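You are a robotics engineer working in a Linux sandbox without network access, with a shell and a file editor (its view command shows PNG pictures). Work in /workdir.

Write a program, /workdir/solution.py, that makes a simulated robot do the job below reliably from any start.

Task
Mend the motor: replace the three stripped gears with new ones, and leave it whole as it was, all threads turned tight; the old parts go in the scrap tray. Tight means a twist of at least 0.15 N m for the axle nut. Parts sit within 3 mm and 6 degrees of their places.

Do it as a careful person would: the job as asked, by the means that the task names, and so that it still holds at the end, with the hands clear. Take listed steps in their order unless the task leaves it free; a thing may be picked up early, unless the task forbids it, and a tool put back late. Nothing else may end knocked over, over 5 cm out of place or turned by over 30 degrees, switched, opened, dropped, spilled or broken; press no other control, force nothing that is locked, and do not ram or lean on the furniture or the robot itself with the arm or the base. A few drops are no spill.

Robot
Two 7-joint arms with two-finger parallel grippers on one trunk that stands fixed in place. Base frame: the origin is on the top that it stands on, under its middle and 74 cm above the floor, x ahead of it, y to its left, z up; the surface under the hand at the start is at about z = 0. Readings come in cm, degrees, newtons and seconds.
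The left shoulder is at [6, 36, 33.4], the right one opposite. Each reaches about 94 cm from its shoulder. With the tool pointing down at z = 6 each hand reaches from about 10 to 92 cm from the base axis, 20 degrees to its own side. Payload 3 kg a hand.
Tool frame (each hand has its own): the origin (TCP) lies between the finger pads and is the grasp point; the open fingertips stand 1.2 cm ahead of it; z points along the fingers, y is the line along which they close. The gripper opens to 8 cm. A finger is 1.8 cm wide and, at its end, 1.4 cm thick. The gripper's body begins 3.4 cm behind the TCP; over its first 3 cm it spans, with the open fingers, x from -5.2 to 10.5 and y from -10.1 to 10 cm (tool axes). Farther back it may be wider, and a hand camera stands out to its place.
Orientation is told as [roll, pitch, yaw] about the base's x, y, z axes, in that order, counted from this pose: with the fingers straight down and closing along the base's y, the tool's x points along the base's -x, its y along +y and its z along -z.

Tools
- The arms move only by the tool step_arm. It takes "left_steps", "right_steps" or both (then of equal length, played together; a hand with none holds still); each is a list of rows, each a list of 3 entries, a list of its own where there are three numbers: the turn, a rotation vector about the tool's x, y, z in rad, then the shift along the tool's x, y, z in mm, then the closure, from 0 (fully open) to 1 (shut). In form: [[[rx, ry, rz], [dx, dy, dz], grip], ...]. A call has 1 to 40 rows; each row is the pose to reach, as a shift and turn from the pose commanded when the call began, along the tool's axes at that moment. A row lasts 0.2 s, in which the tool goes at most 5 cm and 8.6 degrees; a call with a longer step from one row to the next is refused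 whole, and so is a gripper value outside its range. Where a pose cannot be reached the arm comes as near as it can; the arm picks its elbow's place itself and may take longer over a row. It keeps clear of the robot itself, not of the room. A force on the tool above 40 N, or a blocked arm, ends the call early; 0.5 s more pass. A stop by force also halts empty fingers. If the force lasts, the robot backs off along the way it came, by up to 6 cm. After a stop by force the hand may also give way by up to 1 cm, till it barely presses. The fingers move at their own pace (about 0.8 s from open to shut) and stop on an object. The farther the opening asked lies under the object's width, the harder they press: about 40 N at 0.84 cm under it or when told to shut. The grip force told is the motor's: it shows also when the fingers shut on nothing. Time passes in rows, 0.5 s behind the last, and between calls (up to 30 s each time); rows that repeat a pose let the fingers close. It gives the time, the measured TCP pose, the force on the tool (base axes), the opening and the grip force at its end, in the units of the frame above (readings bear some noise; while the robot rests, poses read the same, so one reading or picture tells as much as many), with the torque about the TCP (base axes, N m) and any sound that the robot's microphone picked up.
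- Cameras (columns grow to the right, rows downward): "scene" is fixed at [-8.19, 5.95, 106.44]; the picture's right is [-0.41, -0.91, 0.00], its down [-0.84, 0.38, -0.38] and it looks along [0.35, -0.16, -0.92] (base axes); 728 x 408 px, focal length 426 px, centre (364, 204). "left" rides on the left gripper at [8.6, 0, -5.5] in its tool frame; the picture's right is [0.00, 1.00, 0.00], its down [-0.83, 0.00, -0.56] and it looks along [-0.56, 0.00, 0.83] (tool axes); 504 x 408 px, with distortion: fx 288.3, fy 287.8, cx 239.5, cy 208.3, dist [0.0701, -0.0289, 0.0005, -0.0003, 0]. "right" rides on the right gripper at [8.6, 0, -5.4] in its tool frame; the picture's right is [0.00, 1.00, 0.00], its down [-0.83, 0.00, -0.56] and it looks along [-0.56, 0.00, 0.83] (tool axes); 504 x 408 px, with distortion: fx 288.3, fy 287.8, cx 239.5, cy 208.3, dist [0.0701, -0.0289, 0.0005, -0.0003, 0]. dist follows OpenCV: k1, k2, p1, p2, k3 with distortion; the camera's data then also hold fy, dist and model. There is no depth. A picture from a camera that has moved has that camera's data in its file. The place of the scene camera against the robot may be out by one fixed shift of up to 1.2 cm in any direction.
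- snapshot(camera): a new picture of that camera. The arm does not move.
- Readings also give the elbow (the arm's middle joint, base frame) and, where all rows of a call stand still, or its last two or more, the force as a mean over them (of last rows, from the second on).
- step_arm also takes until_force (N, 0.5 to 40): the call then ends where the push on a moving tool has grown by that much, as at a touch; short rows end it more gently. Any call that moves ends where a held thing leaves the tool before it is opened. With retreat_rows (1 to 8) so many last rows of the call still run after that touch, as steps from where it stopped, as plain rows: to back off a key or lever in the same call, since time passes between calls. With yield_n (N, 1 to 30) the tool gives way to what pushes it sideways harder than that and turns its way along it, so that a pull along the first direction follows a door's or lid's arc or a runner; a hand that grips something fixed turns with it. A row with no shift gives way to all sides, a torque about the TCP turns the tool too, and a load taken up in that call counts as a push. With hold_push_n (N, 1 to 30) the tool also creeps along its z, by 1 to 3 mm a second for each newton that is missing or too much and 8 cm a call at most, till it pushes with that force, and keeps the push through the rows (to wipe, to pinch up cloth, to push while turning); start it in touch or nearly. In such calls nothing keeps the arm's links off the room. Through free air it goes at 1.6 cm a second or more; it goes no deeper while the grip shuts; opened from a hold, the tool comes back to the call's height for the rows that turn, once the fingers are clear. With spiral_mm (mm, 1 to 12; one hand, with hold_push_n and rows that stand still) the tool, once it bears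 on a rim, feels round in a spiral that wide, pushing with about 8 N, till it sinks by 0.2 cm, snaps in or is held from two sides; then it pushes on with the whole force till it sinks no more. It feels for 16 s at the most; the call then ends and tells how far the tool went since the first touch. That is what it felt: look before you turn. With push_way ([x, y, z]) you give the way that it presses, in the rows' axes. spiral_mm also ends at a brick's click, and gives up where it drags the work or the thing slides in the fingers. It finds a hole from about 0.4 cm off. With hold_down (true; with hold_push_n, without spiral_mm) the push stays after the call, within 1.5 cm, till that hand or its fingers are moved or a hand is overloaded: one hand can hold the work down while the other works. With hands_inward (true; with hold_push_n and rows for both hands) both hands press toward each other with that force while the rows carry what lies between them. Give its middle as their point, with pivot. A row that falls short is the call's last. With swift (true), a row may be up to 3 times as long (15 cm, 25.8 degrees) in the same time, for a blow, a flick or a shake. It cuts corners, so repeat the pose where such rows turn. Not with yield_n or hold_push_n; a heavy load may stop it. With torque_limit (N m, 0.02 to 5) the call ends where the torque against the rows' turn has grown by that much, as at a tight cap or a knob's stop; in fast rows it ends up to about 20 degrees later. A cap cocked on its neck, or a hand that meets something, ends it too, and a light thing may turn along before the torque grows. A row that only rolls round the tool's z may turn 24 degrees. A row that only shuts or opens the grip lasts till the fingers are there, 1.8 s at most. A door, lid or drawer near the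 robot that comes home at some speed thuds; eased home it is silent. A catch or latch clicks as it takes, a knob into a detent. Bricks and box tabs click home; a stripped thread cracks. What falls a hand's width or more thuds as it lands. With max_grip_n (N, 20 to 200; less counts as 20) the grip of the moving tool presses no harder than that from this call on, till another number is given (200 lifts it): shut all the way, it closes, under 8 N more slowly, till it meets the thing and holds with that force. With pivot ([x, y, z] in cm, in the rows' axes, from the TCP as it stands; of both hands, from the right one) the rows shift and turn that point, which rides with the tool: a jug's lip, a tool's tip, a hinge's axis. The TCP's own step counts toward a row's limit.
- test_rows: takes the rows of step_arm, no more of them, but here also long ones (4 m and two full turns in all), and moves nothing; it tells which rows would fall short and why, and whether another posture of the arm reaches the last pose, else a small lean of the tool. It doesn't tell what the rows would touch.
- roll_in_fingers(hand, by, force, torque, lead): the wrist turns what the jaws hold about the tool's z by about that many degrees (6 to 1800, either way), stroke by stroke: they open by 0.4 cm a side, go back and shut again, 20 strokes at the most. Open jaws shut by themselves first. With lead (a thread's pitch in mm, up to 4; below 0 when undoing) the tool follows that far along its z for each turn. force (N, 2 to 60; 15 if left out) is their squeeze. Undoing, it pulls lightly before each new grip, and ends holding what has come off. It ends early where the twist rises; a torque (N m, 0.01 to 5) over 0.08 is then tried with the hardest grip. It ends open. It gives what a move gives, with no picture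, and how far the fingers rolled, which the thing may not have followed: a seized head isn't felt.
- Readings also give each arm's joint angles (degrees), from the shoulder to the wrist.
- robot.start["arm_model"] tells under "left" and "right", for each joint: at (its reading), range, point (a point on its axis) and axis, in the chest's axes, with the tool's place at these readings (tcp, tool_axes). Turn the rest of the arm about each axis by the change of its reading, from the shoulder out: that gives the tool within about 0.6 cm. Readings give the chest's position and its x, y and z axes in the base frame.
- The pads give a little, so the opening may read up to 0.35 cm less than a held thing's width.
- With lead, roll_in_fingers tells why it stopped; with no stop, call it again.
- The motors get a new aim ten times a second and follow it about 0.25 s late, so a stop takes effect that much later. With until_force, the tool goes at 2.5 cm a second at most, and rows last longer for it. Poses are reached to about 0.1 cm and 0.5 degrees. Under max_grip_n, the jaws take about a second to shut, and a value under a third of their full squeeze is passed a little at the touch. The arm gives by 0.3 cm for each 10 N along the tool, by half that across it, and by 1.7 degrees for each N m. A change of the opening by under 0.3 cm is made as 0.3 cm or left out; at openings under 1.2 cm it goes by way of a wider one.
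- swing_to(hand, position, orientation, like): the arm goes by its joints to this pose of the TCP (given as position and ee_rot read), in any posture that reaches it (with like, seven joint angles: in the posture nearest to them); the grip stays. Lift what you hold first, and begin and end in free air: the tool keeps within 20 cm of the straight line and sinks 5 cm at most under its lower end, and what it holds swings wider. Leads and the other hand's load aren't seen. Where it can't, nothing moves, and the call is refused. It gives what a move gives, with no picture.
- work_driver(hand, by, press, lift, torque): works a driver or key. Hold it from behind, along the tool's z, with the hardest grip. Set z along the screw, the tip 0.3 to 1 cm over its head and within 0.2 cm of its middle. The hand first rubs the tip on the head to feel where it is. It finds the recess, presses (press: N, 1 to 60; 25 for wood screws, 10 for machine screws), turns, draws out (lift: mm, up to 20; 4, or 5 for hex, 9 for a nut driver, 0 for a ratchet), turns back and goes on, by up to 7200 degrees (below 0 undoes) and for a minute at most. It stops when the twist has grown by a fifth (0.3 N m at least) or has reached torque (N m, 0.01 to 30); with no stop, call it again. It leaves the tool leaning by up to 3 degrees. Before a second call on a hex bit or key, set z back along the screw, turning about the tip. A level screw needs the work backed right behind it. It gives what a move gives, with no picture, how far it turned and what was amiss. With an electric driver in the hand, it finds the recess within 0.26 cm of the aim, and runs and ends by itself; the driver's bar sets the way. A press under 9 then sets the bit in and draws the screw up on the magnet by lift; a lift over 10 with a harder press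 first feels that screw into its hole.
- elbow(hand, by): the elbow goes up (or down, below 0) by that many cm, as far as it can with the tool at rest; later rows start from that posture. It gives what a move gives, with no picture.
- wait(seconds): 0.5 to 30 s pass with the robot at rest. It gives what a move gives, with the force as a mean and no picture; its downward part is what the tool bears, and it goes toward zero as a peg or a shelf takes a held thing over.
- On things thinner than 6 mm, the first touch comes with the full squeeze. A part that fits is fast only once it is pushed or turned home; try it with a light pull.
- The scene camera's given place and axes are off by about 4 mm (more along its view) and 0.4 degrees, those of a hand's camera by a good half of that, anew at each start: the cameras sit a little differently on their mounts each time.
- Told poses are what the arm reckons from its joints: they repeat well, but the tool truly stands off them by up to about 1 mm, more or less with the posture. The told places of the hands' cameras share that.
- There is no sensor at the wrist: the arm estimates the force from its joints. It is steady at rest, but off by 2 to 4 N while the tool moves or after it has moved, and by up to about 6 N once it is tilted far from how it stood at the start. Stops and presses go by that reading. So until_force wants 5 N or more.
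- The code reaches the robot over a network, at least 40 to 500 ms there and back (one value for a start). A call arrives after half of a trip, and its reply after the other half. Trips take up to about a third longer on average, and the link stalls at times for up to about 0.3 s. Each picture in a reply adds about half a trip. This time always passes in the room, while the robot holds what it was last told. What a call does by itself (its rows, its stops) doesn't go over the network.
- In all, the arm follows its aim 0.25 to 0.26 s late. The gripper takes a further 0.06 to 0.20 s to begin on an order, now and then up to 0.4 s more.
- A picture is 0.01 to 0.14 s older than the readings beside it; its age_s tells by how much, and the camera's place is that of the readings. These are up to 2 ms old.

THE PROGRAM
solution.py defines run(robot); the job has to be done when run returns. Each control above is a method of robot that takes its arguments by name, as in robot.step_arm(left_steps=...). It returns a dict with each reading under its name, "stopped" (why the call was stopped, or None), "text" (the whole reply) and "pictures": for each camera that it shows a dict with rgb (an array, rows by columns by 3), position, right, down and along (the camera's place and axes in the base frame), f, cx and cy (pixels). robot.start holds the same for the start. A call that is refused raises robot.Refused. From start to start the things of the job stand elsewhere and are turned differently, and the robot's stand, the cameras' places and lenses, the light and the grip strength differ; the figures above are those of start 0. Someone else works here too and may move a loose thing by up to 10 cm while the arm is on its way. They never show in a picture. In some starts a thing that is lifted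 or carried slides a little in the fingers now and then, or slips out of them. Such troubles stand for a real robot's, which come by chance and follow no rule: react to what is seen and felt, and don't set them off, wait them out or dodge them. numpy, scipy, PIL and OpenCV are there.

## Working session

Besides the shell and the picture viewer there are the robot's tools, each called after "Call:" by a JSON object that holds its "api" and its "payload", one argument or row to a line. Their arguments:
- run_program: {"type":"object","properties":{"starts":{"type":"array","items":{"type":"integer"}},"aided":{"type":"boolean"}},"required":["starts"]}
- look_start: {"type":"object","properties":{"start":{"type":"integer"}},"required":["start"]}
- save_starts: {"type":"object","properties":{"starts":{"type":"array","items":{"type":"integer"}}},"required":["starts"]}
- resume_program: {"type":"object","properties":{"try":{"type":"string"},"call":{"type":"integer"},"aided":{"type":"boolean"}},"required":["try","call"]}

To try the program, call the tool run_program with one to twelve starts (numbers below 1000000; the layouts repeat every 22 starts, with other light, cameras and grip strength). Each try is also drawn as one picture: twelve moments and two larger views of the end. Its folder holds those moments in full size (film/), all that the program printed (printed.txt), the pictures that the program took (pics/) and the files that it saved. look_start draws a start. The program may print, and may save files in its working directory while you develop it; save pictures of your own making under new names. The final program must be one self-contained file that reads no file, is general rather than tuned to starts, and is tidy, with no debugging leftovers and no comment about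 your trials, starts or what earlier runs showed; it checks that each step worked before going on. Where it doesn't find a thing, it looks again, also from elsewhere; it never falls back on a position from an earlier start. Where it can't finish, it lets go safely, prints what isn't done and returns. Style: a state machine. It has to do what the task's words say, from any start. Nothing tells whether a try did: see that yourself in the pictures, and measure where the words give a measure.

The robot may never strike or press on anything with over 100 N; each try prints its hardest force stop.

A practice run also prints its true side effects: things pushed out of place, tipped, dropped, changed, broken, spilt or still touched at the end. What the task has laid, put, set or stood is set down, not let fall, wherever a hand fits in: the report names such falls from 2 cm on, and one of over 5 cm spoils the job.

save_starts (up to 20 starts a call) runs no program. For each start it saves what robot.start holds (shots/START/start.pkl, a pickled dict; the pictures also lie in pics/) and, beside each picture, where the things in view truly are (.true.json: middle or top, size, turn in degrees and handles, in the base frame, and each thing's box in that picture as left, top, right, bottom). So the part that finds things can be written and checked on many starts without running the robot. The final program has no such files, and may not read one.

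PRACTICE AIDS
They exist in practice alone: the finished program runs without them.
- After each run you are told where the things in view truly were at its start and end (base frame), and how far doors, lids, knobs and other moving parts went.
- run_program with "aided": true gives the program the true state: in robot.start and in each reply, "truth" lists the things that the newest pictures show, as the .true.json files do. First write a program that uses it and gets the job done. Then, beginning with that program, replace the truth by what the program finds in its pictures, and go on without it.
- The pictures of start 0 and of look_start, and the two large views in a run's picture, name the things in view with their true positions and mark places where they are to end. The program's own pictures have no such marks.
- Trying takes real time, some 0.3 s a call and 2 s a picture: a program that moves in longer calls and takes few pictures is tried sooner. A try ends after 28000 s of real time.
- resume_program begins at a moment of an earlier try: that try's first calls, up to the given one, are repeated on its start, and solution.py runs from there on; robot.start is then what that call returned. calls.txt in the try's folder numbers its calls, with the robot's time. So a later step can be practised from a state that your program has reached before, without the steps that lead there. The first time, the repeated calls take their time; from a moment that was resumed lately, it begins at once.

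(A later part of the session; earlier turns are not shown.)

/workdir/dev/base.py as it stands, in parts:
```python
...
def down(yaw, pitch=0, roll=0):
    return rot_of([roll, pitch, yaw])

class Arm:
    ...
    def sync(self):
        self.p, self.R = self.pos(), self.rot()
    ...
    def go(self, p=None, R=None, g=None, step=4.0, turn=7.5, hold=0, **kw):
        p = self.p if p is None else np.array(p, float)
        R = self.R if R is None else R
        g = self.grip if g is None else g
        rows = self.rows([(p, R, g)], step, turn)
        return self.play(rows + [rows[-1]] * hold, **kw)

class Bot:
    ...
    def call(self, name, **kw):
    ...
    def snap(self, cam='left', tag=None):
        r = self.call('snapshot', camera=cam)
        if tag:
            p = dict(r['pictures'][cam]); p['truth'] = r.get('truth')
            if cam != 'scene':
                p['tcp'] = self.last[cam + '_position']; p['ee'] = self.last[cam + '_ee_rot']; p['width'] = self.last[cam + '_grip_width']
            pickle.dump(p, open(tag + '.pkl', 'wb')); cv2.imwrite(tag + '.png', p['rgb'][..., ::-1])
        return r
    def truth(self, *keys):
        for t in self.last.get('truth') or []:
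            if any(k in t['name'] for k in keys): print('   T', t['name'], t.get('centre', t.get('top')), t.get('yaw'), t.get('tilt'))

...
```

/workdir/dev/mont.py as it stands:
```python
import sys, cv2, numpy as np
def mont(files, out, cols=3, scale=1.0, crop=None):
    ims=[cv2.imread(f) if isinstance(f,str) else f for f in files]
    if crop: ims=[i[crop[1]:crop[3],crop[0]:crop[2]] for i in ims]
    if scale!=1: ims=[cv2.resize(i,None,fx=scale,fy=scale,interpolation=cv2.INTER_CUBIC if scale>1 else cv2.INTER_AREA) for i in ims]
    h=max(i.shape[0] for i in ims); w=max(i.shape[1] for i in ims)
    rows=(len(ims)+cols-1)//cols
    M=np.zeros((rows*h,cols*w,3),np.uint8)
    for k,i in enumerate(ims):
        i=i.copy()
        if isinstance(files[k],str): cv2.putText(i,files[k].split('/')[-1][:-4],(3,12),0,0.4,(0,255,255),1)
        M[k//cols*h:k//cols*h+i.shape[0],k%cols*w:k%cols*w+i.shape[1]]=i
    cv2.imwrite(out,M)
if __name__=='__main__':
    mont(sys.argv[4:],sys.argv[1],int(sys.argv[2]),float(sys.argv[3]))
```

```bash
cd /workdir; grep -v "16.7, -0.9\|16.7, 4.9\|snapshot" runs/015_start4/printed.txt | cut -c1-620
```

```text
## 1 412.1 step_arm {} [11.64, 1.95, 12.53] [0.0, 0.0, -173.5] [0.7, 1.0, -1.6] [0.06, 0.29, 0.03] 4.21 39.0 [35.8, -11.4, 50.7, 165.4, 22.6, 23.5, -108.6]  
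## 2 413.0 step_arm {} [11.62, 1.94, 11.97] [0.0, 0.0, -173.6] [0.1, 1.3, -1.8] [-0.03, 0.17, 0.0] 4.21 38.9 [34.6, -9.8, 51.5, 165.5, 20.9, 21.9, -107.4]  
## 3 419.4 step_arm {'hold_push_n': 10, 'spiral_mm': 4} [11.63, 2.0, 10.79] [0.3, 0.1, -173.7] [-0.4, 0.5, 0.6] [0.08, 0.09, 0.22] 4.21 38.2 [31.7, -6.2, 53.2, 165.9, 15.7, 18.2, -103.9] STOP stopped in row 3 (left hand): it sank and bears again, or is held from ['the left tool went since the first touch: [-0.01, 0.02, -0.16]']
   T stripped gear [11.6, 2.0, 10.0] -174.0 5
## 5 421.6 step_arm {} [11.61, 2.0, 12.48] [0.3, 0.1, -173.7] [1.0, 1.0, -1.5] [0.09, 0.26, 0.02] 4.21 39.2 [36.3, -11.3, 50.3, 165.7, 22.5, 22.9, -108.6]  
## 6 422.5 step_arm {} [11.62, 1.99, 12.45] [-0.3, 0.2, -176.6] [2.2, 0.4, -1.3] [0.01, 0.38, -0.05] 4.21 39.0 [36.3, -11.1, 50.0, 165.4, 21.3, 23.4, -110.5]  
## 7 423.5 step_arm {} [11.61, 1.98, 11.9] [-0.2, 0.2, -176.5] [1.1, -0.6, -0.5] [0.07, 0.39, 0.11] 4.21 38.5 [35.1, -9.5, 50.8, 165.5, 19.6, 21.9, -109.3]  
## 8 430.4 step_arm {'hold_push_n': 10, 'spiral_mm': 4} [11.62, 1.99, 10.68] [0.5, -0.2, -178.0] [1.5, 1.6, 0.1] [0.0, 0.3, 0.07] 4.21 38.7 [32.9, -5.7, 51.7, 166.0, 15.5, 17.7, -108.3] STOP stopped in row 3 (left hand): it sank and bears again, or is held from ['the left tool went since the first touch: [0.01, 0.01, -0.19]']
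   T stripped gear [11.6, 2.0, 9.9] -178.0 4
## 10 432.6 step_arm {} [11.64, 2.01, 12.51] [0.5, 0.0, -177.9] [-0.5, -0.3, -2.2] [0.01, -0.04, 0.09] 4.21 38.3 [37.5, -11.2, 48.9, 165.8, 22.5, 22.7, -112.9]  
## 11 433.8 step_arm {} [11.63, 2.01, 12.46] [-0.5, 0.1, -169.7] [0.0, 1.9, -0.7] [-0.16, 0.08, -0.04] 4.21 38.3 [35.4, -11.2, 50.8, 165.3, 21.7, 23.8, -104.0]  
## 12 434.7 step_arm {} [11.6, 2.01, 11.9] [0.0, 0.0, -169.9] [0.9, 1.4, -0.5] [-0.06, 0.1, -0.05] 4.21 37.9 [34.7, -9.6, 51.4, 165.6, 20.6, 21.7, -103.4]  
## 13 440.9 step_arm {'hold_push_n': 10, 'spiral_mm': 4} [11.67, 2.02, 10.63] [-0.1, -0.4, -168.2] [0.1, 0.4, -1.1] [0.16, 0.31, 0.2] 4.21 38.9 [31.5, -5.6, 53.0, 165.7, 15.7, 18.3, -98.8] STOP stopped in row 3 (left hand): it sank and bears again, or is held from ['the left tool went since the first touch: [0.01, 0.02, -0.19]']
   T stripped gear [11.6, 2.0, 9.9] -168.0 4
## 15 443.1 step_arm {} [11.61, 2.04, 12.51] [0.0, -0.3, -168.4] [1.2, 1.4, -1.6] [-0.01, 0.3, 0.07] 4.21 38.3 [36.3, -11.3, 50.1, 165.5, 23.0, 23.5, -103.8]  
## 16 444.2 step_arm {} [11.61, 2.23, 12.54] [0.1, 0.0, 180.0] [-0.9, -0.6, -0.8] [0.12, -0.05, 0.06] 4.21 38.6 [38.7, -11.4, 47.6, 166.0, 21.9, 23.2, -114.6]  
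## 17 445.2 step_arm {} [11.63, 2.25, 11.91] [0.1, 0.0, -180.0] [-0.9, 0.4, -0.3] [-0.05, -0.02, 0.23] 4.21 38.6 [37.4, -9.7, 48.5, 166.1, 20.1, 21.5, -113.3]  
## 18 448.4 step_arm {'hold_push_n': 10, 'spiral_mm': 4} [11.66, 2.01, 10.46] [0.0, -0.1, -180.0] [0.2, 1.5, -3.0] [-0.05, 0.21, 0.06] 4.21 38.9 [33.3, -4.8, 50.5, 165.8, 12.7, 17.6, -108.3] STOP stopped in row 3 (left hand): it sank and bears again, or is held from ['the left tool went since the first touch: [0.06, -0.17, -1.19]']
   T stripped gear [11.6, 2.0, 9.7] -180.0 3
## 20 450.8 step_arm {} [11.62, 2.03, 12.57] [0.1, 0.0, -179.9] [0.1, 0.4, 0.6] [0.06, 0.2, 0.1] 4.21 38.2 [38.5, -11.2, 47.6, 165.7, 21.2, 23.2, -114.0]  
## 21 451.8 step_arm {} [11.4, 2.04, 12.55] [0.1, 0.0, -180.0] [0.6, -0.6, -1.4] [0.19, 0.32, 0.13] 4.21 38.5 [38.7, -11.2, 47.8, 165.7, 21.3, 23.2, -113.8]  
## 22 452.7 step_arm {} [11.32, 1.92, 11.98] [0.0, 0.0, -179.9] [0.4, 1.8, -2.3] [-0.13, 0.25, 0.19] 4.21 38.6 [37.5, -9.4, 48.7, 165.7, 19.4, 21.7, -112.3]  
## 23 458.0 step_arm {'hold_push_n': 10, 'spiral_mm': 4} [11.66, 2.0, 10.51] [0.0, -0.2, -180.0] [1.5, -1.3, 1.7] [0.58, 0.3, 0.1] 4.21 39.0 [33.9, -4.9, 50.0, 165.8, 13.0, 17.7, -108.5] STOP stopped in row 3 (left hand): it sank and bears again, or is held from ['the left tool went since the first touch: [0.34, 0.06, -1.1]']
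   T stripped gear [11.6, 2.0, 9.8] -180.0 3
## 25 460.2 step_arm {} [11.62, 1.99, 12.47] [0.1, 0.0, -180.0] [-0.1, 1.5, -2.4] [0.05, 0.2, 0.11] 4.21 38.6 [38.6, -10.7, 47.4, 165.6, 20.7, 22.9, -113.6]  
## 26 461.1 step_arm {} [11.84, 1.98, 12.47] [0.1, 0.0, -180.0] [0.9, 2.9, -2.6] [-0.09, 0.27, 0.12] 4.21 37.9 [38.4, -10.7, 47.2, 165.6, 20.5, 23.0, -113.9]  
## 27 462.1 step_arm {} [11.86, 1.99, 11.94] [0.1, 0.0, -179.9] [0.8, 3.1, -1.1] [-0.16, 0.13, 0.16] 4.21 38.7 [37.3, -9.2, 47.9, 165.7, 18.9, 21.5, -112.7]  
## 28 468.1 step_arm {'hold_push_n': 10, 'spiral_mm': 4} [11.66, 2.01, 9.62] [0.1, -0.9, -180.0] [1.5, -0.3, 0.4] [0.06, 0.02, 0.15] 4.21 38.4 [32.0, -1.9, 50.3, 165.8, 8.8, 15.7, -106.2] STOP stopped in row 3 (left hand): it sank and bears again, or is held from ['the left tool went since the first touch: [-0.16, 0.04, -2.03]']
   T stripped gear [11.6, 2.0, 8.9] -180.0 0
## 30 470.9 step_arm {} [11.67, 2.04, 12.48] [0.1, -1.0, -180.0] [1.2, 0.2, -0.7] [0.09, 0.29, 0.14] 4.21 38.2 [38.6, -10.8, 47.2, 165.5, 22.6, 23.6, -115.7]  
   T stripped gear [11.6, 2.0, 11.8] -180.0 0
```

```bash
cd /workdir; tail -1 runs/015_start4/calls.txt; cat > solution.py <<'E'
import sys; sys.path.insert(0,'/workdir/dev')
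from base import *
def run(robot):
    b=Bot(robot); L=b.L; L.grip=1.0
    c=np.array([15,2,0.]); p=c+[-3.375,0,0]
    def T(tag,*k):
        b.snap('left',tag); b.truth(*k)
    def fine(p,R):
        L.go(p,R)
        for i in range(3):
            L.sync(); L.go(p,R)
    fine(p+[0,0,12.0],down(-180))
    L.go(p+[0,0,10.6],step=0.15,until_force=10); T('a0','stripped')
    L.go(g=0.35); T('a1','stripped')
    L.go(p+[0,0,19],step=2); T('a2','stripped')
    L.go(c+[5,0,22]); L.go(c+[5,0,22],down(-90)); L.go(c+[5,0,22],down(0),g=0.55)
    Rt=down(0,40)
    L.go([27,2,20],Rt); L.go([27,2,4]); fine([27,2,1.95],Rt); L.go(g=1); T('a3','plate')
    L.go([27,2,20]); L.go([15.1,2,19]); fine([15.1,2,18.5],Rt); T('a4','plate')
    L.go([15.1,2,13.0],step=0.3,until_force=8); T('a5','plate')
    L.go([15.1,2,11.4],step=0.1,until_force=8); T('a6','plate')
    L.go(g=0.55); L.go([15.1,2,19]); T('a7','plate','stripped')
    L.go([20,2,26],down(0)); L.go([20,2,26],down(-90)); L.go([30,32,26]); L.go([54.2,35.9,16],g=0.4); T('a8','shell')
    fine([54.2,35.9,8.05],down(-90)); L.go(g=1); T('a9','shell')
    L.go([54,36,26],step=2.5); L.go([30,32,26],step=2.5); L.go([18,8,26],step=2.5); L.go([15,2,24.6],step=1); fine([15,2,24.6],down(-90)); T('b0','shell')
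    L.go([15,2,20],down(-90),step=.3,until_force=8); T('b1','shell')
    L.go([15,2,12.9],down(-90),step=.2,until_force=8); T('b2','shell')
E
```

```text
186 471.2 s snapshot
```

Call:
{"api": "resume_program", "payload": {
  "try": "015_start4",
  "call": 186,
  "aided": true
}}

```text
start 4: the program ran to its end; ended at 564 s after 60 calls; force stops 0; side effects: mot shell is still touched; picture: runs/016_start4/film.png
truly, at the start (base frame, cm): planet gear middle [23.6, -14.4, 2.9], turned -95.0 degrees; planet gear middle [22.9, -21.8, 2.9], turned -64.0 degrees; planet gear middle [22.2, -29.3, 2.9], turned -33.0 degrees; hub shell middle [15.0, 2.0, 9.0], turned -90.0 degrees; axle nut middle [15.0, 2.0, 14.9], turned -90.0 degrees; mot scrap top [24.6, 22.5, 0.4], turned -101.0 degrees; hub motor leaflet middle [44.0, 2.0, 13.3], turned -90.0 degrees
truly, at the end (base frame, cm): planet gear middle [23.6, -14.4, 2.9], turned -95.0 degrees; planet gear middle [22.9, -21.8, 2.9], turned -64.0 degrees; planet gear middle [22.2, -29.3, 2.9], turned -33.0 degrees; hub shell middle [15.0, 2.0, 9.1], turned -90.0 degrees; axle spacer middle [38.0, 33.9, 0.7], turned -90.0 degrees; axle nut middle [38.0, 40.0, 0.6], turned -91.0 degrees; mot scrap top [24.6, 22.5, 0.4], turned -101.0 degrees; hub motor core middle [15.0, 2.0, 8.0], turned -90.0 degrees; scrap tray middle [24.6, 22.5, 1.5], turned -101.0 degrees; gear board middle [22.9, -21.8, 1.5], turned -95.0 degrees; hub motor leaflet middle [45.8, 1.9, 13.3], turned -90.0 degrees
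## 44 533.9 step_arm {} [54.24, 35.9, 8.04] [0.0, -0.1, -90.2] [0.0, 0.0, -0.7] [-0.02, 0.08, 0.07] 4.82 0.0 [-44.3, 23.6, 39.9, 138.7, -34.1, 26.9, -65.9]  
## 45 535.1 step_arm {} [54.22, 35.89, 8.03] [0.0, -0.1, -90.2] [0.3, -0.9, -0.6] [0.1, 0.09, 0.05] 3.38 39.0 [-44.3, 23.6, 39.9, 138.7, -34.1, 26.9, -65.9]  
## 46 None snapshot {'camera': 'left'}   
   T hub shell [54.2, 35.9, 4.0] -90.0 0
## 47 537.8 step_arm {} [53.9, 36.01, 26.0] [0.0, -0.2, -90.1] [0.4, 1.2, -7.3] [-0.1, 0.23, 0.02] 3.38 38.7 [-59.3, -11.9, 58.5, 137.0, 13.6, 50.1, -100.3]  
## 48 540.6 step_arm {} [29.97, 31.98, 25.96] [0.1, -0.2, -90.2] [1.6, -0.2, -5.5] [0.19, 0.23, -0.04] 3.38 39.3 [-23.1, -67.0, 36.4, 173.4, 35.3, 72.4, -109.3]  
## 49 543.5 step_arm {} [17.91, 7.99, 25.99] [0.0, -0.1, -90.1] [-0.2, 0.1, -6.4] [0.01, 0.3, 0.15] 3.38 38.7 [1.2, -81.0, 61.4, 160.8, 60.2, 90.4, -72.0]  
## 50 546.0 step_arm {} [14.93, 1.98, 24.61] [0.0, -0.1, -90.1] [1.5, 0.3, -8.3] [0.01, 0.39, 0.18] 3.38 39.2 [4.9, -70.8, 67.2, 154.7, 61.6, 81.8, -61.7]  
## 51 547.0 step_arm {} [14.94, 1.99, 24.61] [0.0, -0.1, -90.1] [1.4, 0.3, -8.2] [0.01, 0.38, 0.18] 3.38 39.3 [4.9, -70.8, 67.2, 154.8, 61.6, 81.8, -61.8]  
## 52 548.0 step_arm {} [15.04, 2.01, 24.62] [0.0, -0.1, -90.1] [1.4, -1.5, -6.5] [0.25, 0.29, 0.2] 3.38 38.9 [4.8, -70.7, 67.1, 154.7, 61.5, 81.7, -61.9]  
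## 53 548.9 step_arm {} [14.92, 2.03, 24.57] [0.1, -0.1, -90.1] [3.0, 0.0, -5.1] [0.05, 0.4, 0.16] 3.38 39.4 [5.0, -70.7, 67.2, 154.8, 61.6, 81.7, -61.7]  
## 54 549.8 step_arm {} [15.04, 2.01, 24.64] [0.0, 0.4, -89.6] [1.7, 0.5, -4.5] [0.07, 0.26, 0.07] 3.38 38.9 [4.5, -70.6, 67.3, 154.4, 61.1, 82.0, -61.3]  
## 55 None snapshot {'camera': 'left'}   
   T hub shell [15.0, 2.1, 20.6] -90.0 1
## 56 554.3 step_arm {'until_force': 8} [15.08, 1.99, 19.98] [0.0, 0.4, -89.6] [1.5, 0.8, -5.6] [0.0, 0.21, 0.08] 3.38 39.1 [6.3, -61.3, 73.6, 157.2, 63.4, 69.9, -59.8]  
## 57 None snapshot {'camera': 'left'}   
   T hub shell [15.1, 2.0, 16.0] -90.0 1
## 58 559.4 step_arm {'until_force': 8} [15.06, 2.0, 16.09] [0.0, 0.4, -89.6] [0.7, 1.5, -5.5] [-0.08, 0.12, 0.14] 3.38 39.2 [5.9, -49.7, 79.3, 158.9, 63.5, 56.7, -58.3]  
## 59 563.8 step_arm {'until_force': 8} [15.01, 2.02, 13.05] [0.1, 0.4, -89.6] [0.0, 0.9, -4.8] [-0.1, 0.07, 0.15] 3.38 39.3 [2.2, -40.9, 85.7, 159.3, 63.9, 46.6, -58.0] STOP stopped in row 16 (left hand): the force on the tool changed by as muc 
## 60 None snapshot {'camera': 'left'}   
   T hub shell [15.0, 2.0, 9.1] -90.0 0
```

```bash
cd /workdir; grep -v "16.7, -0.9\|16.7, 4.9\|snapshot" runs/016_start4/printed.txt | cut -c1-320;  python dev/mont.py v/a.png 4 1 runs/016_start4/a[1-9].png runs/016_start4/b?.png
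```

```text
## 1 472.3 step_arm {} [11.65, 1.9, 12.01] [0.1, 0.0, -179.9] [2.8, 0.0, -0.9] [0.17, 0.22, 0.18] 4.21 39.0 [36.9, -9.5, 48.8, 165.6, 19.5, 21.7, -112.8]  
## 2 473.3 step_arm {} [11.65, 2.02, 12.01] [0.1, 0.1, -180.0] [2.7, 0.8, -0.7] [0.03, 0.27, 0.17] 4.21 38.9 [37.1, -9.6, 48.7, 165.8, 19.7, 21.7, -113.0]  
## 3 474.2 step_arm {} [11.55, 2.04, 12.0] [-0.4, 0.1, -179.9] [2.0, 0.3, -1.0] [0.14, 0.17, 0.11] 4.21 38.5 [36.8, -9.6, 49.0, 165.5, 19.0, 22.4, -112.3]  
## 4 475.2 step_arm {} [11.66, 2.01, 11.98] [0.1, 0.1, -180.0] [1.7, 2.3, -1.0] [-0.07, 0.16, 0.09] 4.21 38.6 [37.1, -9.6, 48.7, 165.8, 19.6, 21.6, -112.9]  
## 5 478.0 step_arm {'until_force': 10} [11.66, 2.01, 10.63] [0.1, 0.0, -180.0] [0.8, -0.7, -1.1] [-0.03, 0.29, 0.06] 4.21 38.3 [33.6, -5.3, 50.6, 165.9, 13.4, 17.9, -108.7]  
   T stripped gear [11.6, 2.0, 9.9] -180.0 1
## 7 479.6 step_arm {} [11.66, 2.01, 10.63] [0.1, 0.0, -180.0] [0.8, -0.8, -0.9] [-0.03, 0.3, 0.06] 5.22 0.0 [33.6, -5.4, 50.6, 165.9, 13.4, 17.9, -108.7]  
   T stripped gear [11.6, 2.0, 8.9] -180.0 0
## 9 481.7 step_arm {} [11.63, 2.02, 18.96] [0.1, 0.0, -180.0] [0.3, 0.2, -1.6] [0.11, 0.3, 0.05] 5.22 0.1 [44.1, -26.5, 41.9, 163.9, 27.7, 39.8, -119.1]  
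   T stripped gear [11.6, 2.0, 8.9] -180.0 0
## 11 483.5 step_arm {} [20.09, 2.02, 22.01] [0.2, -0.3, 179.9] [0.4, 0.2, -1.3] [0.03, 0.18, 0.05] 5.22 0.1 [36.5, -24.8, 33.4, 158.9, 19.8, 43.9, -127.3]  
## 12 486.6 step_arm {} [20.06, 1.97, 22.02] [0.0, -0.1, -90.0] [-0.3, -1.3, -0.8] [0.25, 0.14, -0.01] 5.22 0.2 [20.3, -31.3, 50.8, 157.7, 32.8, 48.2, -46.7]  
## 13 489.8 step_arm {} [20.07, 1.98, 21.97] [0.0, 0.0, 0.1] [1.4, 0.6, -0.7] [0.04, 0.39, -0.01] 3.6 0.1 [5.8, -44.4, 65.1, 155.8, 48.5, 58.0, 31.9]  
## 14 491.7 step_arm {} [27.08, 1.94, 19.95] [-0.3, 40.3, -0.3] [0.0, 0.8, -0.4] [-0.3, 0.0, -0.01] 3.6 0.1 [-23.9, 8.9, 70.5, 136.9, 22.0, 69.9, 35.1]  
## 15 493.3 step_arm {} [26.96, 1.94, 3.94] [-0.2, 40.5, -0.3] [1.3, -0.2, 0.8] [-0.1, -0.05, -0.06] 3.6 0.1 [-3.4, 37.8, 46.7, 136.4, 0.7, 47.0, 43.4]  
## 16 494.4 step_arm {} [26.99, 1.96, 1.87] [-0.3, 40.2, -0.3] [1.8, -2.2, 0.2] [0.18, 0.05, -0.02] 3.6 0.1 [-1.1, 40.5, 43.9, 135.5, -0.9, 44.7, 43.5]  
## 17 495.4 step_arm {} [26.98, 1.95, 1.98] [0.2, 40.2, 0.1] [1.3, 1.1, -1.4] [-0.13, 0.07, 0.1] 3.6 0.1 [-0.9, 40.3, 43.9, 135.5, -0.9, 45.0, 43.9]  
## 18 496.4 step_arm {} [26.98, 2.07, 1.97] [-0.3, 39.7, -0.3] [0.4, -0.7, -1.0] [-0.07, -0.21, 0.01] 3.6 0.0 [-1.2, 40.0, 44.0, 136.1, -0.9, 44.2, 43.5]  
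## 19 497.3 step_arm {} [27.06, 1.93, 1.97] [0.3, 40.1, 0.2] [0.5, -0.3, 1.3] [-0.07, -0.24, 0.01] 3.6 0.0 [-0.8, 40.3, 43.8, 135.3, -0.9, 45.1, 44.0]  
## 20 498.7 step_arm {} [27.06, 1.93, 1.97] [0.3, 40.2, 0.1] [0.6, -0.2, 1.8] [-0.11, -0.22, 0.03] 2.84 39.1 [-0.8, 40.3, 43.8, 135.3, -0.9, 45.1, 43.9]  
   T retaining plate [26.0, 1.9, 0.7] -90.0 0
## 22 501.0 step_arm {} [27.01, 1.89, 19.97] [0.2, 40.1, 0.2] [-0.8, -0.3, -2.6] [-0.23, -0.02, -0.12] 2.84 39.3 [-23.8, 8.8, 70.6, 136.9, 22.0, 69.9, 35.5]  
## 23 502.4 step_arm {} [15.11, 1.91, 18.93] [0.2, 40.1, 0.2] [-0.5, -1.5, -0.5] [0.05, 0.0, -0.02] 2.84 38.8 [-11.9, -19.7, 71.3, 148.9, 51.6, 76.7, 23.6]  
## 24 503.4 step_arm {} [15.15, 1.89, 18.52] [0.1, 40.0, 0.2] [-0.5, -0.6, -0.9] [-0.03, 0.03, 0.06] 2.84 38.7 [-12.7, -18.5, 72.4, 149.0, 51.3, 75.5, 23.6]  
## 25 504.3 step_arm {} [15.11, 1.99, 18.47] [0.1, 40.0, 0.1] [-0.2, -0.9, -0.8] [-0.04, 0.01, 0.03] 2.84 38.9 [-12.5, -18.7, 72.2, 149.2, 51.4, 75.5, 23.5]  
## 26 505.3 step_arm {} [15.12, 1.98, 18.47] [0.1, 40.1, 0.1] [-0.2, -0.9, -0.9] [-0.04, 0.01, 0.03] 2.84 38.5 [-12.6, -18.7, 72.2, 149.2, 51.4, 75.5, 23.5]  
## 27 506.3 step_arm {} [15.12, 1.98, 18.47] [0.1, 40.0, 0.1] [-0.2, -1.0, -0.9] [-0.03, 0.02, 0.03] 2.84 39.1 [-12.6, -18.7, 72.2, 149.2, 51.4, 75.5, 23.5]  
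   T retaining plate [14.1, 2.0, 17.2] -90.0 0
## 29 511.3 step_arm {'until_force': 8} [15.16, 2.0, 13.08] [0.1, 40.0, 0.2] [4.4, -0.2, 0.6] [0.12, 0.16, -0.06] 2.84 39.3 [-41.9, -12.4, 103.7, 149.6, 52.0, 65.1, 20.8]  
   T retaining plate [14.1, 2.0, 11.8] -90.0 1
## 31 515.6 step_arm {'until_force': 8} [15.18, 2.01, 11.54] [0.1, 40.1, 0.2] [2.9, -0.3, 5.0] [0.02, 0.14, -0.16] 2.84 39.4 [-47.0, -17.3, 109.3, 148.8, 56.5, 66.9, 17.0]  
   T retaining plate [14.1, 2.0, 10.3] -90.0 1
## 33 517.7 step_arm {} [15.17, 2.02, 11.53] [0.2, 40.1, 0.2] [-0.1, -0.6, 1.1] [-0.01, 0.09, -0.12] 3.64 0.1 [-46.9, -17.4, 109.3, 148.8, 56.5, 66.9, 17.0]  
## 34 519.3 step_arm {} [15.09, 2.04, 18.99] [0.0, 39.8, 0.0] [0.2, 0.6, -2.1] [-0.16, 0.31, -0.05] 3.64 0.1 [-10.9, -19.8, 70.4, 149.2, 51.5, 76.5, 23.5]  
   T retaining plate [14.1, 2.0, 10.3] -90.0 0
   T stripped gear [11.6, 2.0, 8.9] -180.0 0
## 36 521.6 step_arm {} [20.01, 2.0, 26.04] [-0.1, 0.2, 0.1] [-1.0, -1.4, -1.0] [0.21, 0.02, -0.06] 3.64 0.0 [4.2, -53.1, 61.4, 152.9, 49.0, 68.9, 29.6]  
## 37 524.8 step_arm {} [19.98, 2.0, 26.06] [0.1, -0.3, -90.3] [0.2, 1.2, -2.2] [-0.11, 0.17, 0.01] 3.64 0.1 [18.5, -39.3, 49.7, 155.0, 34.8, 57.8, -49.5]  
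## 38 527.2 step_arm {} [30.03, 32.06, 25.99] [0.0, -0.5, -90.1] [0.3, 1.3, -1.5] [-0.06, 0.16, 0.19] 3.64 0.0 [-20.4, -65.0, 33.2, 173.6, 32.4, 70.5, -107.0]  
## 39 529.3 step_arm {} [54.28, 35.8, 16.03] [-0.2, -0.2, -90.2] [2.2, 0.1, 1.6] [0.03, 0.32, 0.03] 4.82 0.0 [-56.2, 10.1, 55.2, 140.2, -14.2, 35.1, -79.8]  
   T hub shell [54.2, 35.9, 4.0] -90.0 0
## 41 530.9 step_arm {} [54.22, 35.76, 8.01] [0.0, -0.2, -90.2] [1.0, -0.2, 0.1] [-0.04, 0.28, 0.04] 4.82 0.0 [-44.2, 23.6, 40.0, 138.7, -34.1, 27.0, -65.7]  
## 42 531.9 step_arm {} [54.22, 36.0, 8.14] [0.0, -0.1, -90.2] [2.4, 0.2, -1.5] [-0.05, 0.41, 0.0] 4.82 0.0 [-44.6, 23.4, 40.2, 138.7, -33.9, 27.1, -66.2]  
## 43 533.0 step_arm {} [54.23, 35.89, 8.03] [0.0, 0.3, -89.7] [1.5, 0.9, -1.0] [-0.21, 0.33, 0.04] 4.82 0.0 [-43.7, 23.4, 39.5, 138.7, -34.6, 27.1, -64.8]  
## 44 533.9 step_arm {} [54.24, 35.9, 8.04] [0.0, -0.1, -90.2] [0.0, 0.0, -0.7] [-0.02, 0.08, 0.07] 4.82 0.0 [-44.3, 23.6, 39.9, 138.7, -34.1, 26.9, -65.9]  
## 45 535.1 step_arm {} [54.22, 35.89, 8.03] [0.0, -0.1, -90.2] [0.3, -0.9, -0.6] [0.1, 0.09, 0.05] 3.38 39.0 [-44.3, 23.6, 39.9, 138.7, -34.1, 26.9, -65.9]  
   T hub shell [54.2, 35.9, 4.0] -90.0 0
## 47 537.8 step_arm {} [53.9, 36.01, 26.0] [0.0, -0.2, -90.1] [0.4, 1.2, -7.3] [-0.1, 0.23, 0.02] 3.38 38.7 [-59.3, -11.9, 58.5, 137.0, 13.6, 50.1, -100.3]  
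## 48 540.6 step_arm {} [29.97, 31.98, 25.96] [0.1, -0.2, -90.2] [1.6, -0.2, -5.5] [0.19, 0.23, -0.04] 3.38 39.3 [-23.1, -67.0, 36.4, 173.4, 35.3, 72.4, -109.3]  
## 49 543.5 step_arm {} [17.91, 7.99, 25.99] [0.0, -0.1, -90.1] [-0.2, 0.1, -6.4] [0.01, 0.3, 0.15] 3.38 38.7 [1.2, -81.0, 61.4, 160.8, 60.2, 90.4, -72.0]  
## 50 546.0 step_arm {} [14.93, 1.98, 24.61] [0.0, -0.1, -90.1] [1.5, 0.3, -8.3] [0.01, 0.39, 0.18] 3.38 39.2 [4.9, -70.8, 67.2, 154.7, 61.6, 81.8, -61.7]  
## 51 547.0 step_arm {} [14.94, 1.99, 24.61] [0.0, -0.1, -90.1] [1.4, 0.3, -8.2] [0.01, 0.38, 0.18] 3.38 39.3 [4.9, -70.8, 67.2, 154.8, 61.6, 81.8, -61.8]  
## 52 548.0 step_arm {} [15.04, 2.01, 24.62] [0.0, -0.1, -90.1] [1.4, -1.5, -6.5] [0.25, 0.29, 0.2] 3.38 38.9 [4.8, -70.7, 67.1, 154.7, 61.5, 81.7, -61.9]  
## 53 548.9 step_arm {} [14.92, 2.03, 24.57] [0.1, -0.1, -90.1] [3.0, 0.0, -5.1] [0.05, 0.4, 0.16] 3.38 39.4 [5.0, -70.7, 67.2, 154.8, 61.6, 81.7, -61.7]  
## 54 549.8 step_arm {} [15.04, 2.01, 24.64] [0.0, 0.4, -89.6] [1.7, 0.5, -4.5] [0.07, 0.26, 0.07] 3.38 38.9 [4.5, -70.6, 67.3, 154.4, 61.1, 82.0, -61.3]  
   T hub shell [15.0, 2.1, 20.6] -90.0 1
## 56 554.3 step_arm {'until_force': 8} [15.08, 1.99, 19.98] [0.0, 0.4, -89.6] [1.5, 0.8, -5.6] [0.0, 0.21, 0.08] 3.38 39.1 [6.3, -61.3, 73.6, 157.2, 63.4, 69.9, -59.8]  
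   T hub shell [15.1, 2.0, 16.0] -90.0 1
## 58 559.4 step_arm {'until_force': 8} [15.06, 2.0, 16.09] [0.0, 0.4, -89.6] [0.7, 1.5, -5.5] [-0.08, 0.12, 0.14] 3.38 39.2 [5.9, -49.7, 79.3, 158.9, 63.5, 56.7, -58.3]  
## 59 563.8 step_arm {'until_force': 8} [15.01, 2.02, 13.05] [0.1, 0.4, -89.6] [0.0, 0.9, -4.8] [-0.1, 0.07, 0.15] 3.38 39.3 [2.2, -40.9, 85.7, 159.3, 63.9, 46.6, -58.0] STOP stopped in row 16 (left hand): the force on the tool changed by as muc 
   T hub shell [15.0, 2.0, 9.1] -90.0 0
```

View /workdir/v/a.png

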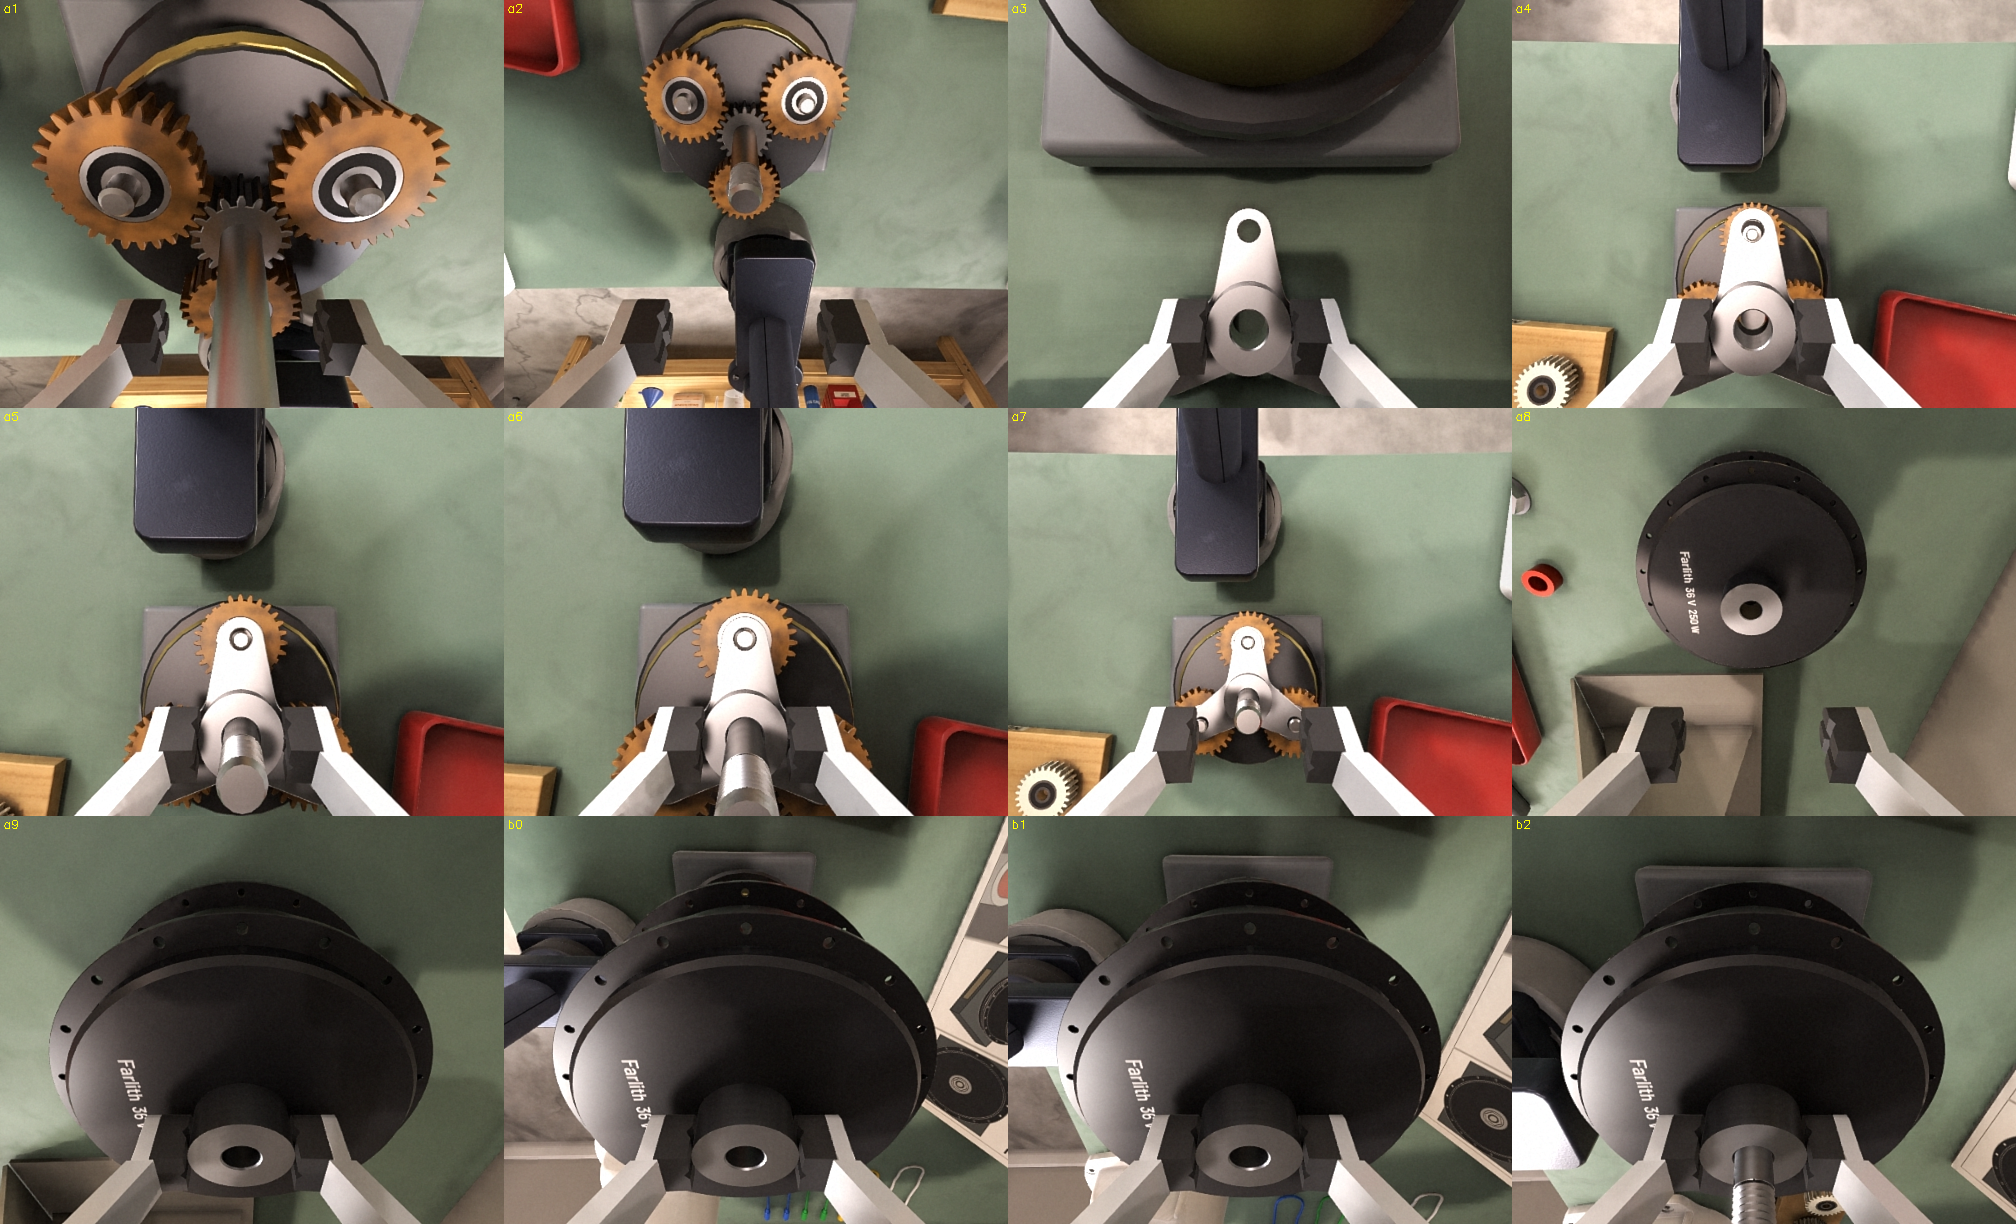

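```bash
cd /workdir; tail -1 runs/016_start4/calls.txt; cat > solution.py <<'E'
import sys; sys.path.insert(0,'/workdir/dev')
from base import *
def run(robot):
    b=Bot(robot); L=b.L; L.grip=1.0
    c=np.array([15,2,0.])
    def T(tag,*k):
        b.snap('left',tag); b.truth(*k)
    def fine(p,R):
        L.go(p,R); L.sync(); L.go((L.p+p)/2,R)
    for i,y in enumerate((2.5,1.2,5,12.5,0)):
        L.go([15,2,16],step=1); L.go(R=down(-90+y))
        L.go([15,2,12.9],step=.2,until_force=8); T(f'a{i}','shell')
    L.go(g=0.3); L.go([15,2,22]); T('a5','shell')
    L.go([30,30,22],g=0.5); L.go([38,33.9,8]); T('a6','spacer'); fine(np.array([38,33.9,1.35]),down(-90)); L.go(g=1); T('a7','spacer')
    L.go([38,33.9,22]); L.go([25,20,22]); L.go([15,2,20]); fine(c+[0,0,17.8],down(-90)); T('a8','spacer')
    L.go([15,2,14.2],down(-90),step=.2,until_force=8); T('a9','spacer')
    L.go(g=0.5); L.go([15,2,22]); 
    L.go([30,30,22],g=0.5); L.go([38,40,8]); T('b0','nut'); fine(np.array([38,40,1.5]),down(-90)); L.go(g=1); T('b1','nut')
    L.go([38,40,22]); L.go([25,20,22]); L.go([15,2,20]); fine(c+[0,0,17.8],down(-90)); T('b2','nut')
    L.go([15,2,16.4],down(-90),step=.1,until_force=6); T('b3','nut')
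    for i in range(6):
        r=b.call('roll_in_fingers',hand='left',by=720,force=30,lead=1.75,torque=0.3); L.sync(); T(f'c{i}','nut')
        if r['stopped']: break
E
```

```text
246 564.0 s snapshot
```

Call:
{"api": "resume_program", "payload": {
  "try": "016_start4",
  "call": 246,
  "aided": true
}}

```text
start 4: the program ran to its end; ended at 838 s after 63 calls; force stops 0; side effects: none; picture: runs/017_start4/film.png
truly, at the start (base frame, cm): planet gear middle [23.6, -14.4, 2.9], turned -95.0 degrees; planet gear middle [22.9, -21.8, 2.9], turned -64.0 degrees; planet gear middle [22.2, -29.3, 2.9], turned -33.0 degrees; hub shell middle [15.0, 2.0, 9.0], turned -90.0 degrees; axle nut middle [15.0, 2.0, 14.9], turned -90.0 degrees; mot scrap top [24.6, 22.5, 0.4], turned -101.0 degrees; hub motor leaflet middle [44.0, 2.0, 13.3], turned -90.0 degrees
truly, at the end (base frame, cm): planet gear middle [23.6, -14.4, 2.9], turned -95.0 degrees; planet gear middle [22.9, -21.8, 2.9], turned -64.0 degrees; planet gear middle [22.2, -29.3, 2.9], turned -33.0 degrees; hub shell middle [15.0, 2.0, 9.0], turned -90.0 degrees; axle spacer middle [15.0, 2.0, 13.6], turned -90.0 degrees; axle nut middle [15.0, 2.0, 14.9], turned -109.0 degrees; hub motor core middle [15.0, 2.0, 8.0], turned -90.0 degrees; scrap tray middle [24.6, 22.5, 1.5], turned -101.0 degrees; gear board middle [22.9, -21.8, 1.5], turned -95.0 degrees; hub motor leaflet middle [45.8, 1.9, 13.3], turned -90.0 degrees
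96.5]  
## 50 640.2 step_arm {} [15.74, 2.94, 20.19] [-0.1, -0.1, -89.8] [3.1, 0.4, -1.5] [0.09, 0.51, 0.21] 2.09 38.9 [3.9, -69.7, 73.9, 158.1, 67.9, 77.0, -64.4]  ["left hand out of reach, approached as far as the arm can: row 6 (row 6: the arm would meet the robot's body; short by 1.1 cm and 0.0 degrees)"]
## 51 641.7 step_arm {} [14.93, 2.05, 17.8] [-0.1, -0.1, -89.8] [0.6, 0.6, -0.5] [0.1, 0.2, 0.21] 2.09 39.3 [7.2, -54.5, 76.2, 158.7, 63.8, 61.9, -59.1]  
## 52 642.6 step_arm {} [14.96, 2.06, 17.77] [-0.1, 0.4, -90.3] [2.1, 1.0, -1.2] [0.03, 0.37, 0.15] 2.09 39.0 [6.9, -54.4, 76.4, 158.5, 63.3, 62.2, -59.4]  
## 53 None snapshot {'camera': 'left'}   
   T axle nut [14.9, 2.1, 16.8] -92.0 0
## 54 646.1 step_arm {'until_force': 6} [15.01, 1.95, 16.89] [-0.1, 0.4, -90.3] [0.8, -0.3, 1.2] [0.18, 0.32, 0.01] 2.09 38.7 [6.3, -51.8, 77.9, 158.6, 63.5, 59.3, -59.2] STOP stopped in row 11 (left hand): the force on the tool changed by as muc 
## 55 None snapshot {'camera': 'left'}   
   T axle nut [15.0, 2.0, 15.9] -92.0 0
## 56 712.9 roll_in_fingers {'by': 720, 'force': 30, 'lead': 1.75, 'torque': 0.3} [15.0, 1.97, 16.54] [-0.6, 0.6, 109.3] [-0.2, -1.0, -0.1] [0.17, 0.03, 0.13] 3.31 0.0 [72.4, -15.4, 3.2, 164.8, 0.4, 29.9, -175.5]  ['fingers rolled: 701.0', 'strokes: 8']
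## 57 None snapshot {'camera': 'left'}   
   T axle nut [15.0, 2.0, 15.6] -73.0 0
## 58 763.0 roll_in_fingers {'by': 720, 'force': 30, 'lead': 1.75, 'torque': 0.3} [15.0, 2.0, 16.18] [-0.1, 0.7, 109.0] [2.4, -0.7, -2.3] [0.19, 0.28, -0.1] 3.38 0.1 [74.9, -14.7, 0.3, 165.0, -0.1, 29.0, -175.7]  ['fingers rolled: 720.0', 'strokes: 5']
## 59 None snapshot {'camera': 'left'}   
   T axle nut [15.0, 2.0, 15.2] -76.0 0
## 60 812.9 roll_in_fingers {'by': 720, 'force': 30, 'lead': 1.75, 'torque': 0.3} [14.99, 2.04, 15.78] [0.1, 0.9, 108.2] [1.2, 0.1, -0.9] [0.04, 0.29, -0.07] 3.38 0.0 [75.7, -14.1, -0.6, 165.3, -0.1, 27.8, -176.6]  ['fingers rolled: 720.0', 'strokes: 5']
## 61 None snapshot {'camera': 'left'}   
   T axle nut [15.0, 2.0, 14.9] -82.0 0
## 62 837.8 roll_in_fingers {'by': 720, 'force': 30, 'lead': 1.75, 'torque': 0.3} [14.97, 1.96, 15.76] [0.2, -0.3, -139.2] [1.0, 0.7, -2.1] [-0.04, 0.11, 0.06] 3.35 0.0 [59.3, -14.3, 18.0, 164.7, 9.5, 28.8, -70.7] STOP the twist at the wrist rose to the torque asked for ['fingers rolled: 63.0', 'strokes: 3', 'stopped: the twist at the wrist rose to the torque asked for']
## 63 None snapshot {'camera': 'left'}   
   T axle nut [15.0, 2.0, 14.9] -109.0 0
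```

```bash
cd /workdir; grep -v "16.7, -0.9\|16.7, 4.9\|snapshot" runs/017_start4/printed.txt | grep "until\|roll\| T " | cut -c1-620;  python dev/mont.py v/a.png 4 1 runs/017_start4/a[5-9].png runs/017_start4/b?.png runs/017_start4/c[0-2].png
```

```text
## 3 569.7 step_arm {'until_force': 8} [15.04, 2.02, 14.13] [-0.2, -0.2, -87.7] [1.5, -0.9, -4.9] [-0.04, 0.23, 0.18] 3.38 38.8 [4.6, -41.6, 82.3, 159.7, 62.9, 47.9, -55.8] STOP stopped in row 12 (left hand): the force on the tool changed by as muc 
   T hub shell [15.0, 2.0, 10.1] -88.0 0
## 7 576.3 step_arm {'until_force': 8} [15.02, 2.02, 12.99] [0.0, -0.1, -88.7] [0.0, -0.2, -2.2] [-0.02, -0.01, 0.0] 3.38 38.9 [2.3, -40.1, 85.6, 159.6, 64.1, 45.5, -57.3]  
   T hub shell [15.0, 2.0, 9.0] -89.0 0
## 11 583.4 step_arm {'until_force': 8} [15.0, 2.0, 13.04] [-0.1, 0.0, -85.2] [1.7, 1.4, -5.3] [-0.09, 0.29, 0.09] 3.38 39.6 [2.3, -40.3, 85.6, 159.5, 64.2, 45.9, -53.9] STOP stopped in row 16 (left hand): the force on the tool changed by as muc 
   T hub shell [15.0, 2.0, 9.0] -85.0 0
## 15 589.5 step_arm {'until_force': 8} [15.0, 2.0, 14.16] [0.1, 0.0, -77.3] [0.7, -1.7, -6.4] [0.29, 0.3, 0.11] 3.38 39.1 [4.6, -42.6, 82.6, 159.6, 63.2, 48.6, -45.3] STOP stopped in row 11 (left hand): the force on the tool changed by as muc 
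   T hub shell [15.0, 2.0, 10.2] -77.0 0
## 19 596.6 step_arm {'until_force': 8} [14.99, 2.04, 13.03] [0.2, 0.0, -90.1] [3.2, -0.7, -5.4] [0.18, 0.4, 0.07] 3.38 38.9 [2.8, -38.3, 85.1, 159.8, 62.4, 43.9, -57.5] STOP stopped in row 16 (left hand): the force on the tool changed by as muc 
   T hub shell [15.0, 2.0, 9.0] -90.0 0
   T hub shell [15.0, 2.0, 9.0] -90.0 0
   T axle spacer [38.0, 33.9, 0.7] -90.0 0
   T axle spacer [38.1, 33.9, 0.7] -90.0 0
   T axle spacer [15.0, 2.0, 17.1] -90.0 1
## 37 622.1 step_arm {'until_force': 8} [15.01, 1.95, 14.33] [-0.3, -0.1, -89.7] [1.5, 1.3, -0.4] [-0.14, 0.41, 0.23] 2.12 39.0 [4.3, -43.8, 82.4, 159.3, 63.9, 50.2, -58.4] STOP stopped in row 18 (left hand): the force on the tool changed by as muc 
   T axle spacer [15.0, 2.0, 13.7] -90.0 1
   T axle nut [38.0, 40.0, 0.6] -91.0 0
   T axle nut [38.0, 40.0, 0.6] -91.0 0
   T axle nut [14.9, 2.1, 16.8] -92.0 0
## 54 646.1 step_arm {'until_force': 6} [15.01, 1.95, 16.89] [-0.1, 0.4, -90.3] [0.8, -0.3, 1.2] [0.18, 0.32, 0.01] 2.09 38.7 [6.3, -51.8, 77.9, 158.6, 63.5, 59.3, -59.2] STOP stopped in row 11 (left hand): the force on the tool changed by as muc 
   T axle nut [15.0, 2.0, 15.9] -92.0 0
## 56 712.9 roll_in_fingers {'by': 720, 'force': 30, 'lead': 1.75, 'torque': 0.3} [15.0, 1.97, 16.54] [-0.6, 0.6, 109.3] [-0.2, -1.0, -0.1] [0.17, 0.03, 0.13] 3.31 0.0 [72.4, -15.4, 3.2, 164.8, 0.4, 29.9, -175.5]  ['fingers rolled: 701.0', 'strokes: 8']
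   T axle nut [15.0, 2.0, 15.6] -73.0 0
## 58 763.0 roll_in_fingers {'by': 720, 'force': 30, 'lead': 1.75, 'torque': 0.3} [15.0, 2.0, 16.18] [-0.1, 0.7, 109.0] [2.4, -0.7, -2.3] [0.19, 0.28, -0.1] 3.38 0.1 [74.9, -14.7, 0.3, 165.0, -0.1, 29.0, -175.7]  ['fingers rolled: 720.0', 'strokes: 5']
   T axle nut [15.0, 2.0, 15.2] -76.0 0
## 60 812.9 roll_in_fingers {'by': 720, 'force': 30, 'lead': 1.75, 'torque': 0.3} [14.99, 2.04, 15.78] [0.1, 0.9, 108.2] [1.2, 0.1, -0.9] [0.04, 0.29, -0.07] 3.38 0.0 [75.7, -14.1, -0.6, 165.3, -0.1, 27.8, -176.6]  ['fingers rolled: 720.0', 'strokes: 5']
   T axle nut [15.0, 2.0, 14.9] -82.0 0
## 62 837.8 roll_in_fingers {'by': 720, 'force': 30, 'lead': 1.75, 'torque': 0.3} [14.97, 1.96, 15.76] [0.2, -0.3, -139.2] [1.0, 0.7, -2.1] [-0.04, 0.11, 0.06] 3.35 0.0 [59.3, -14.3, 18.0, 164.7, 9.5, 28.8, -70.7] STOP the twist at the wrist rose to the torque asked for ['fingers rolled: 63.0', 'strokes: 3', 'stopped: the twist at the wrist rose to the torque asked for']
   T axle nut [15.0, 2.0, 14.9] -109.0 0
```

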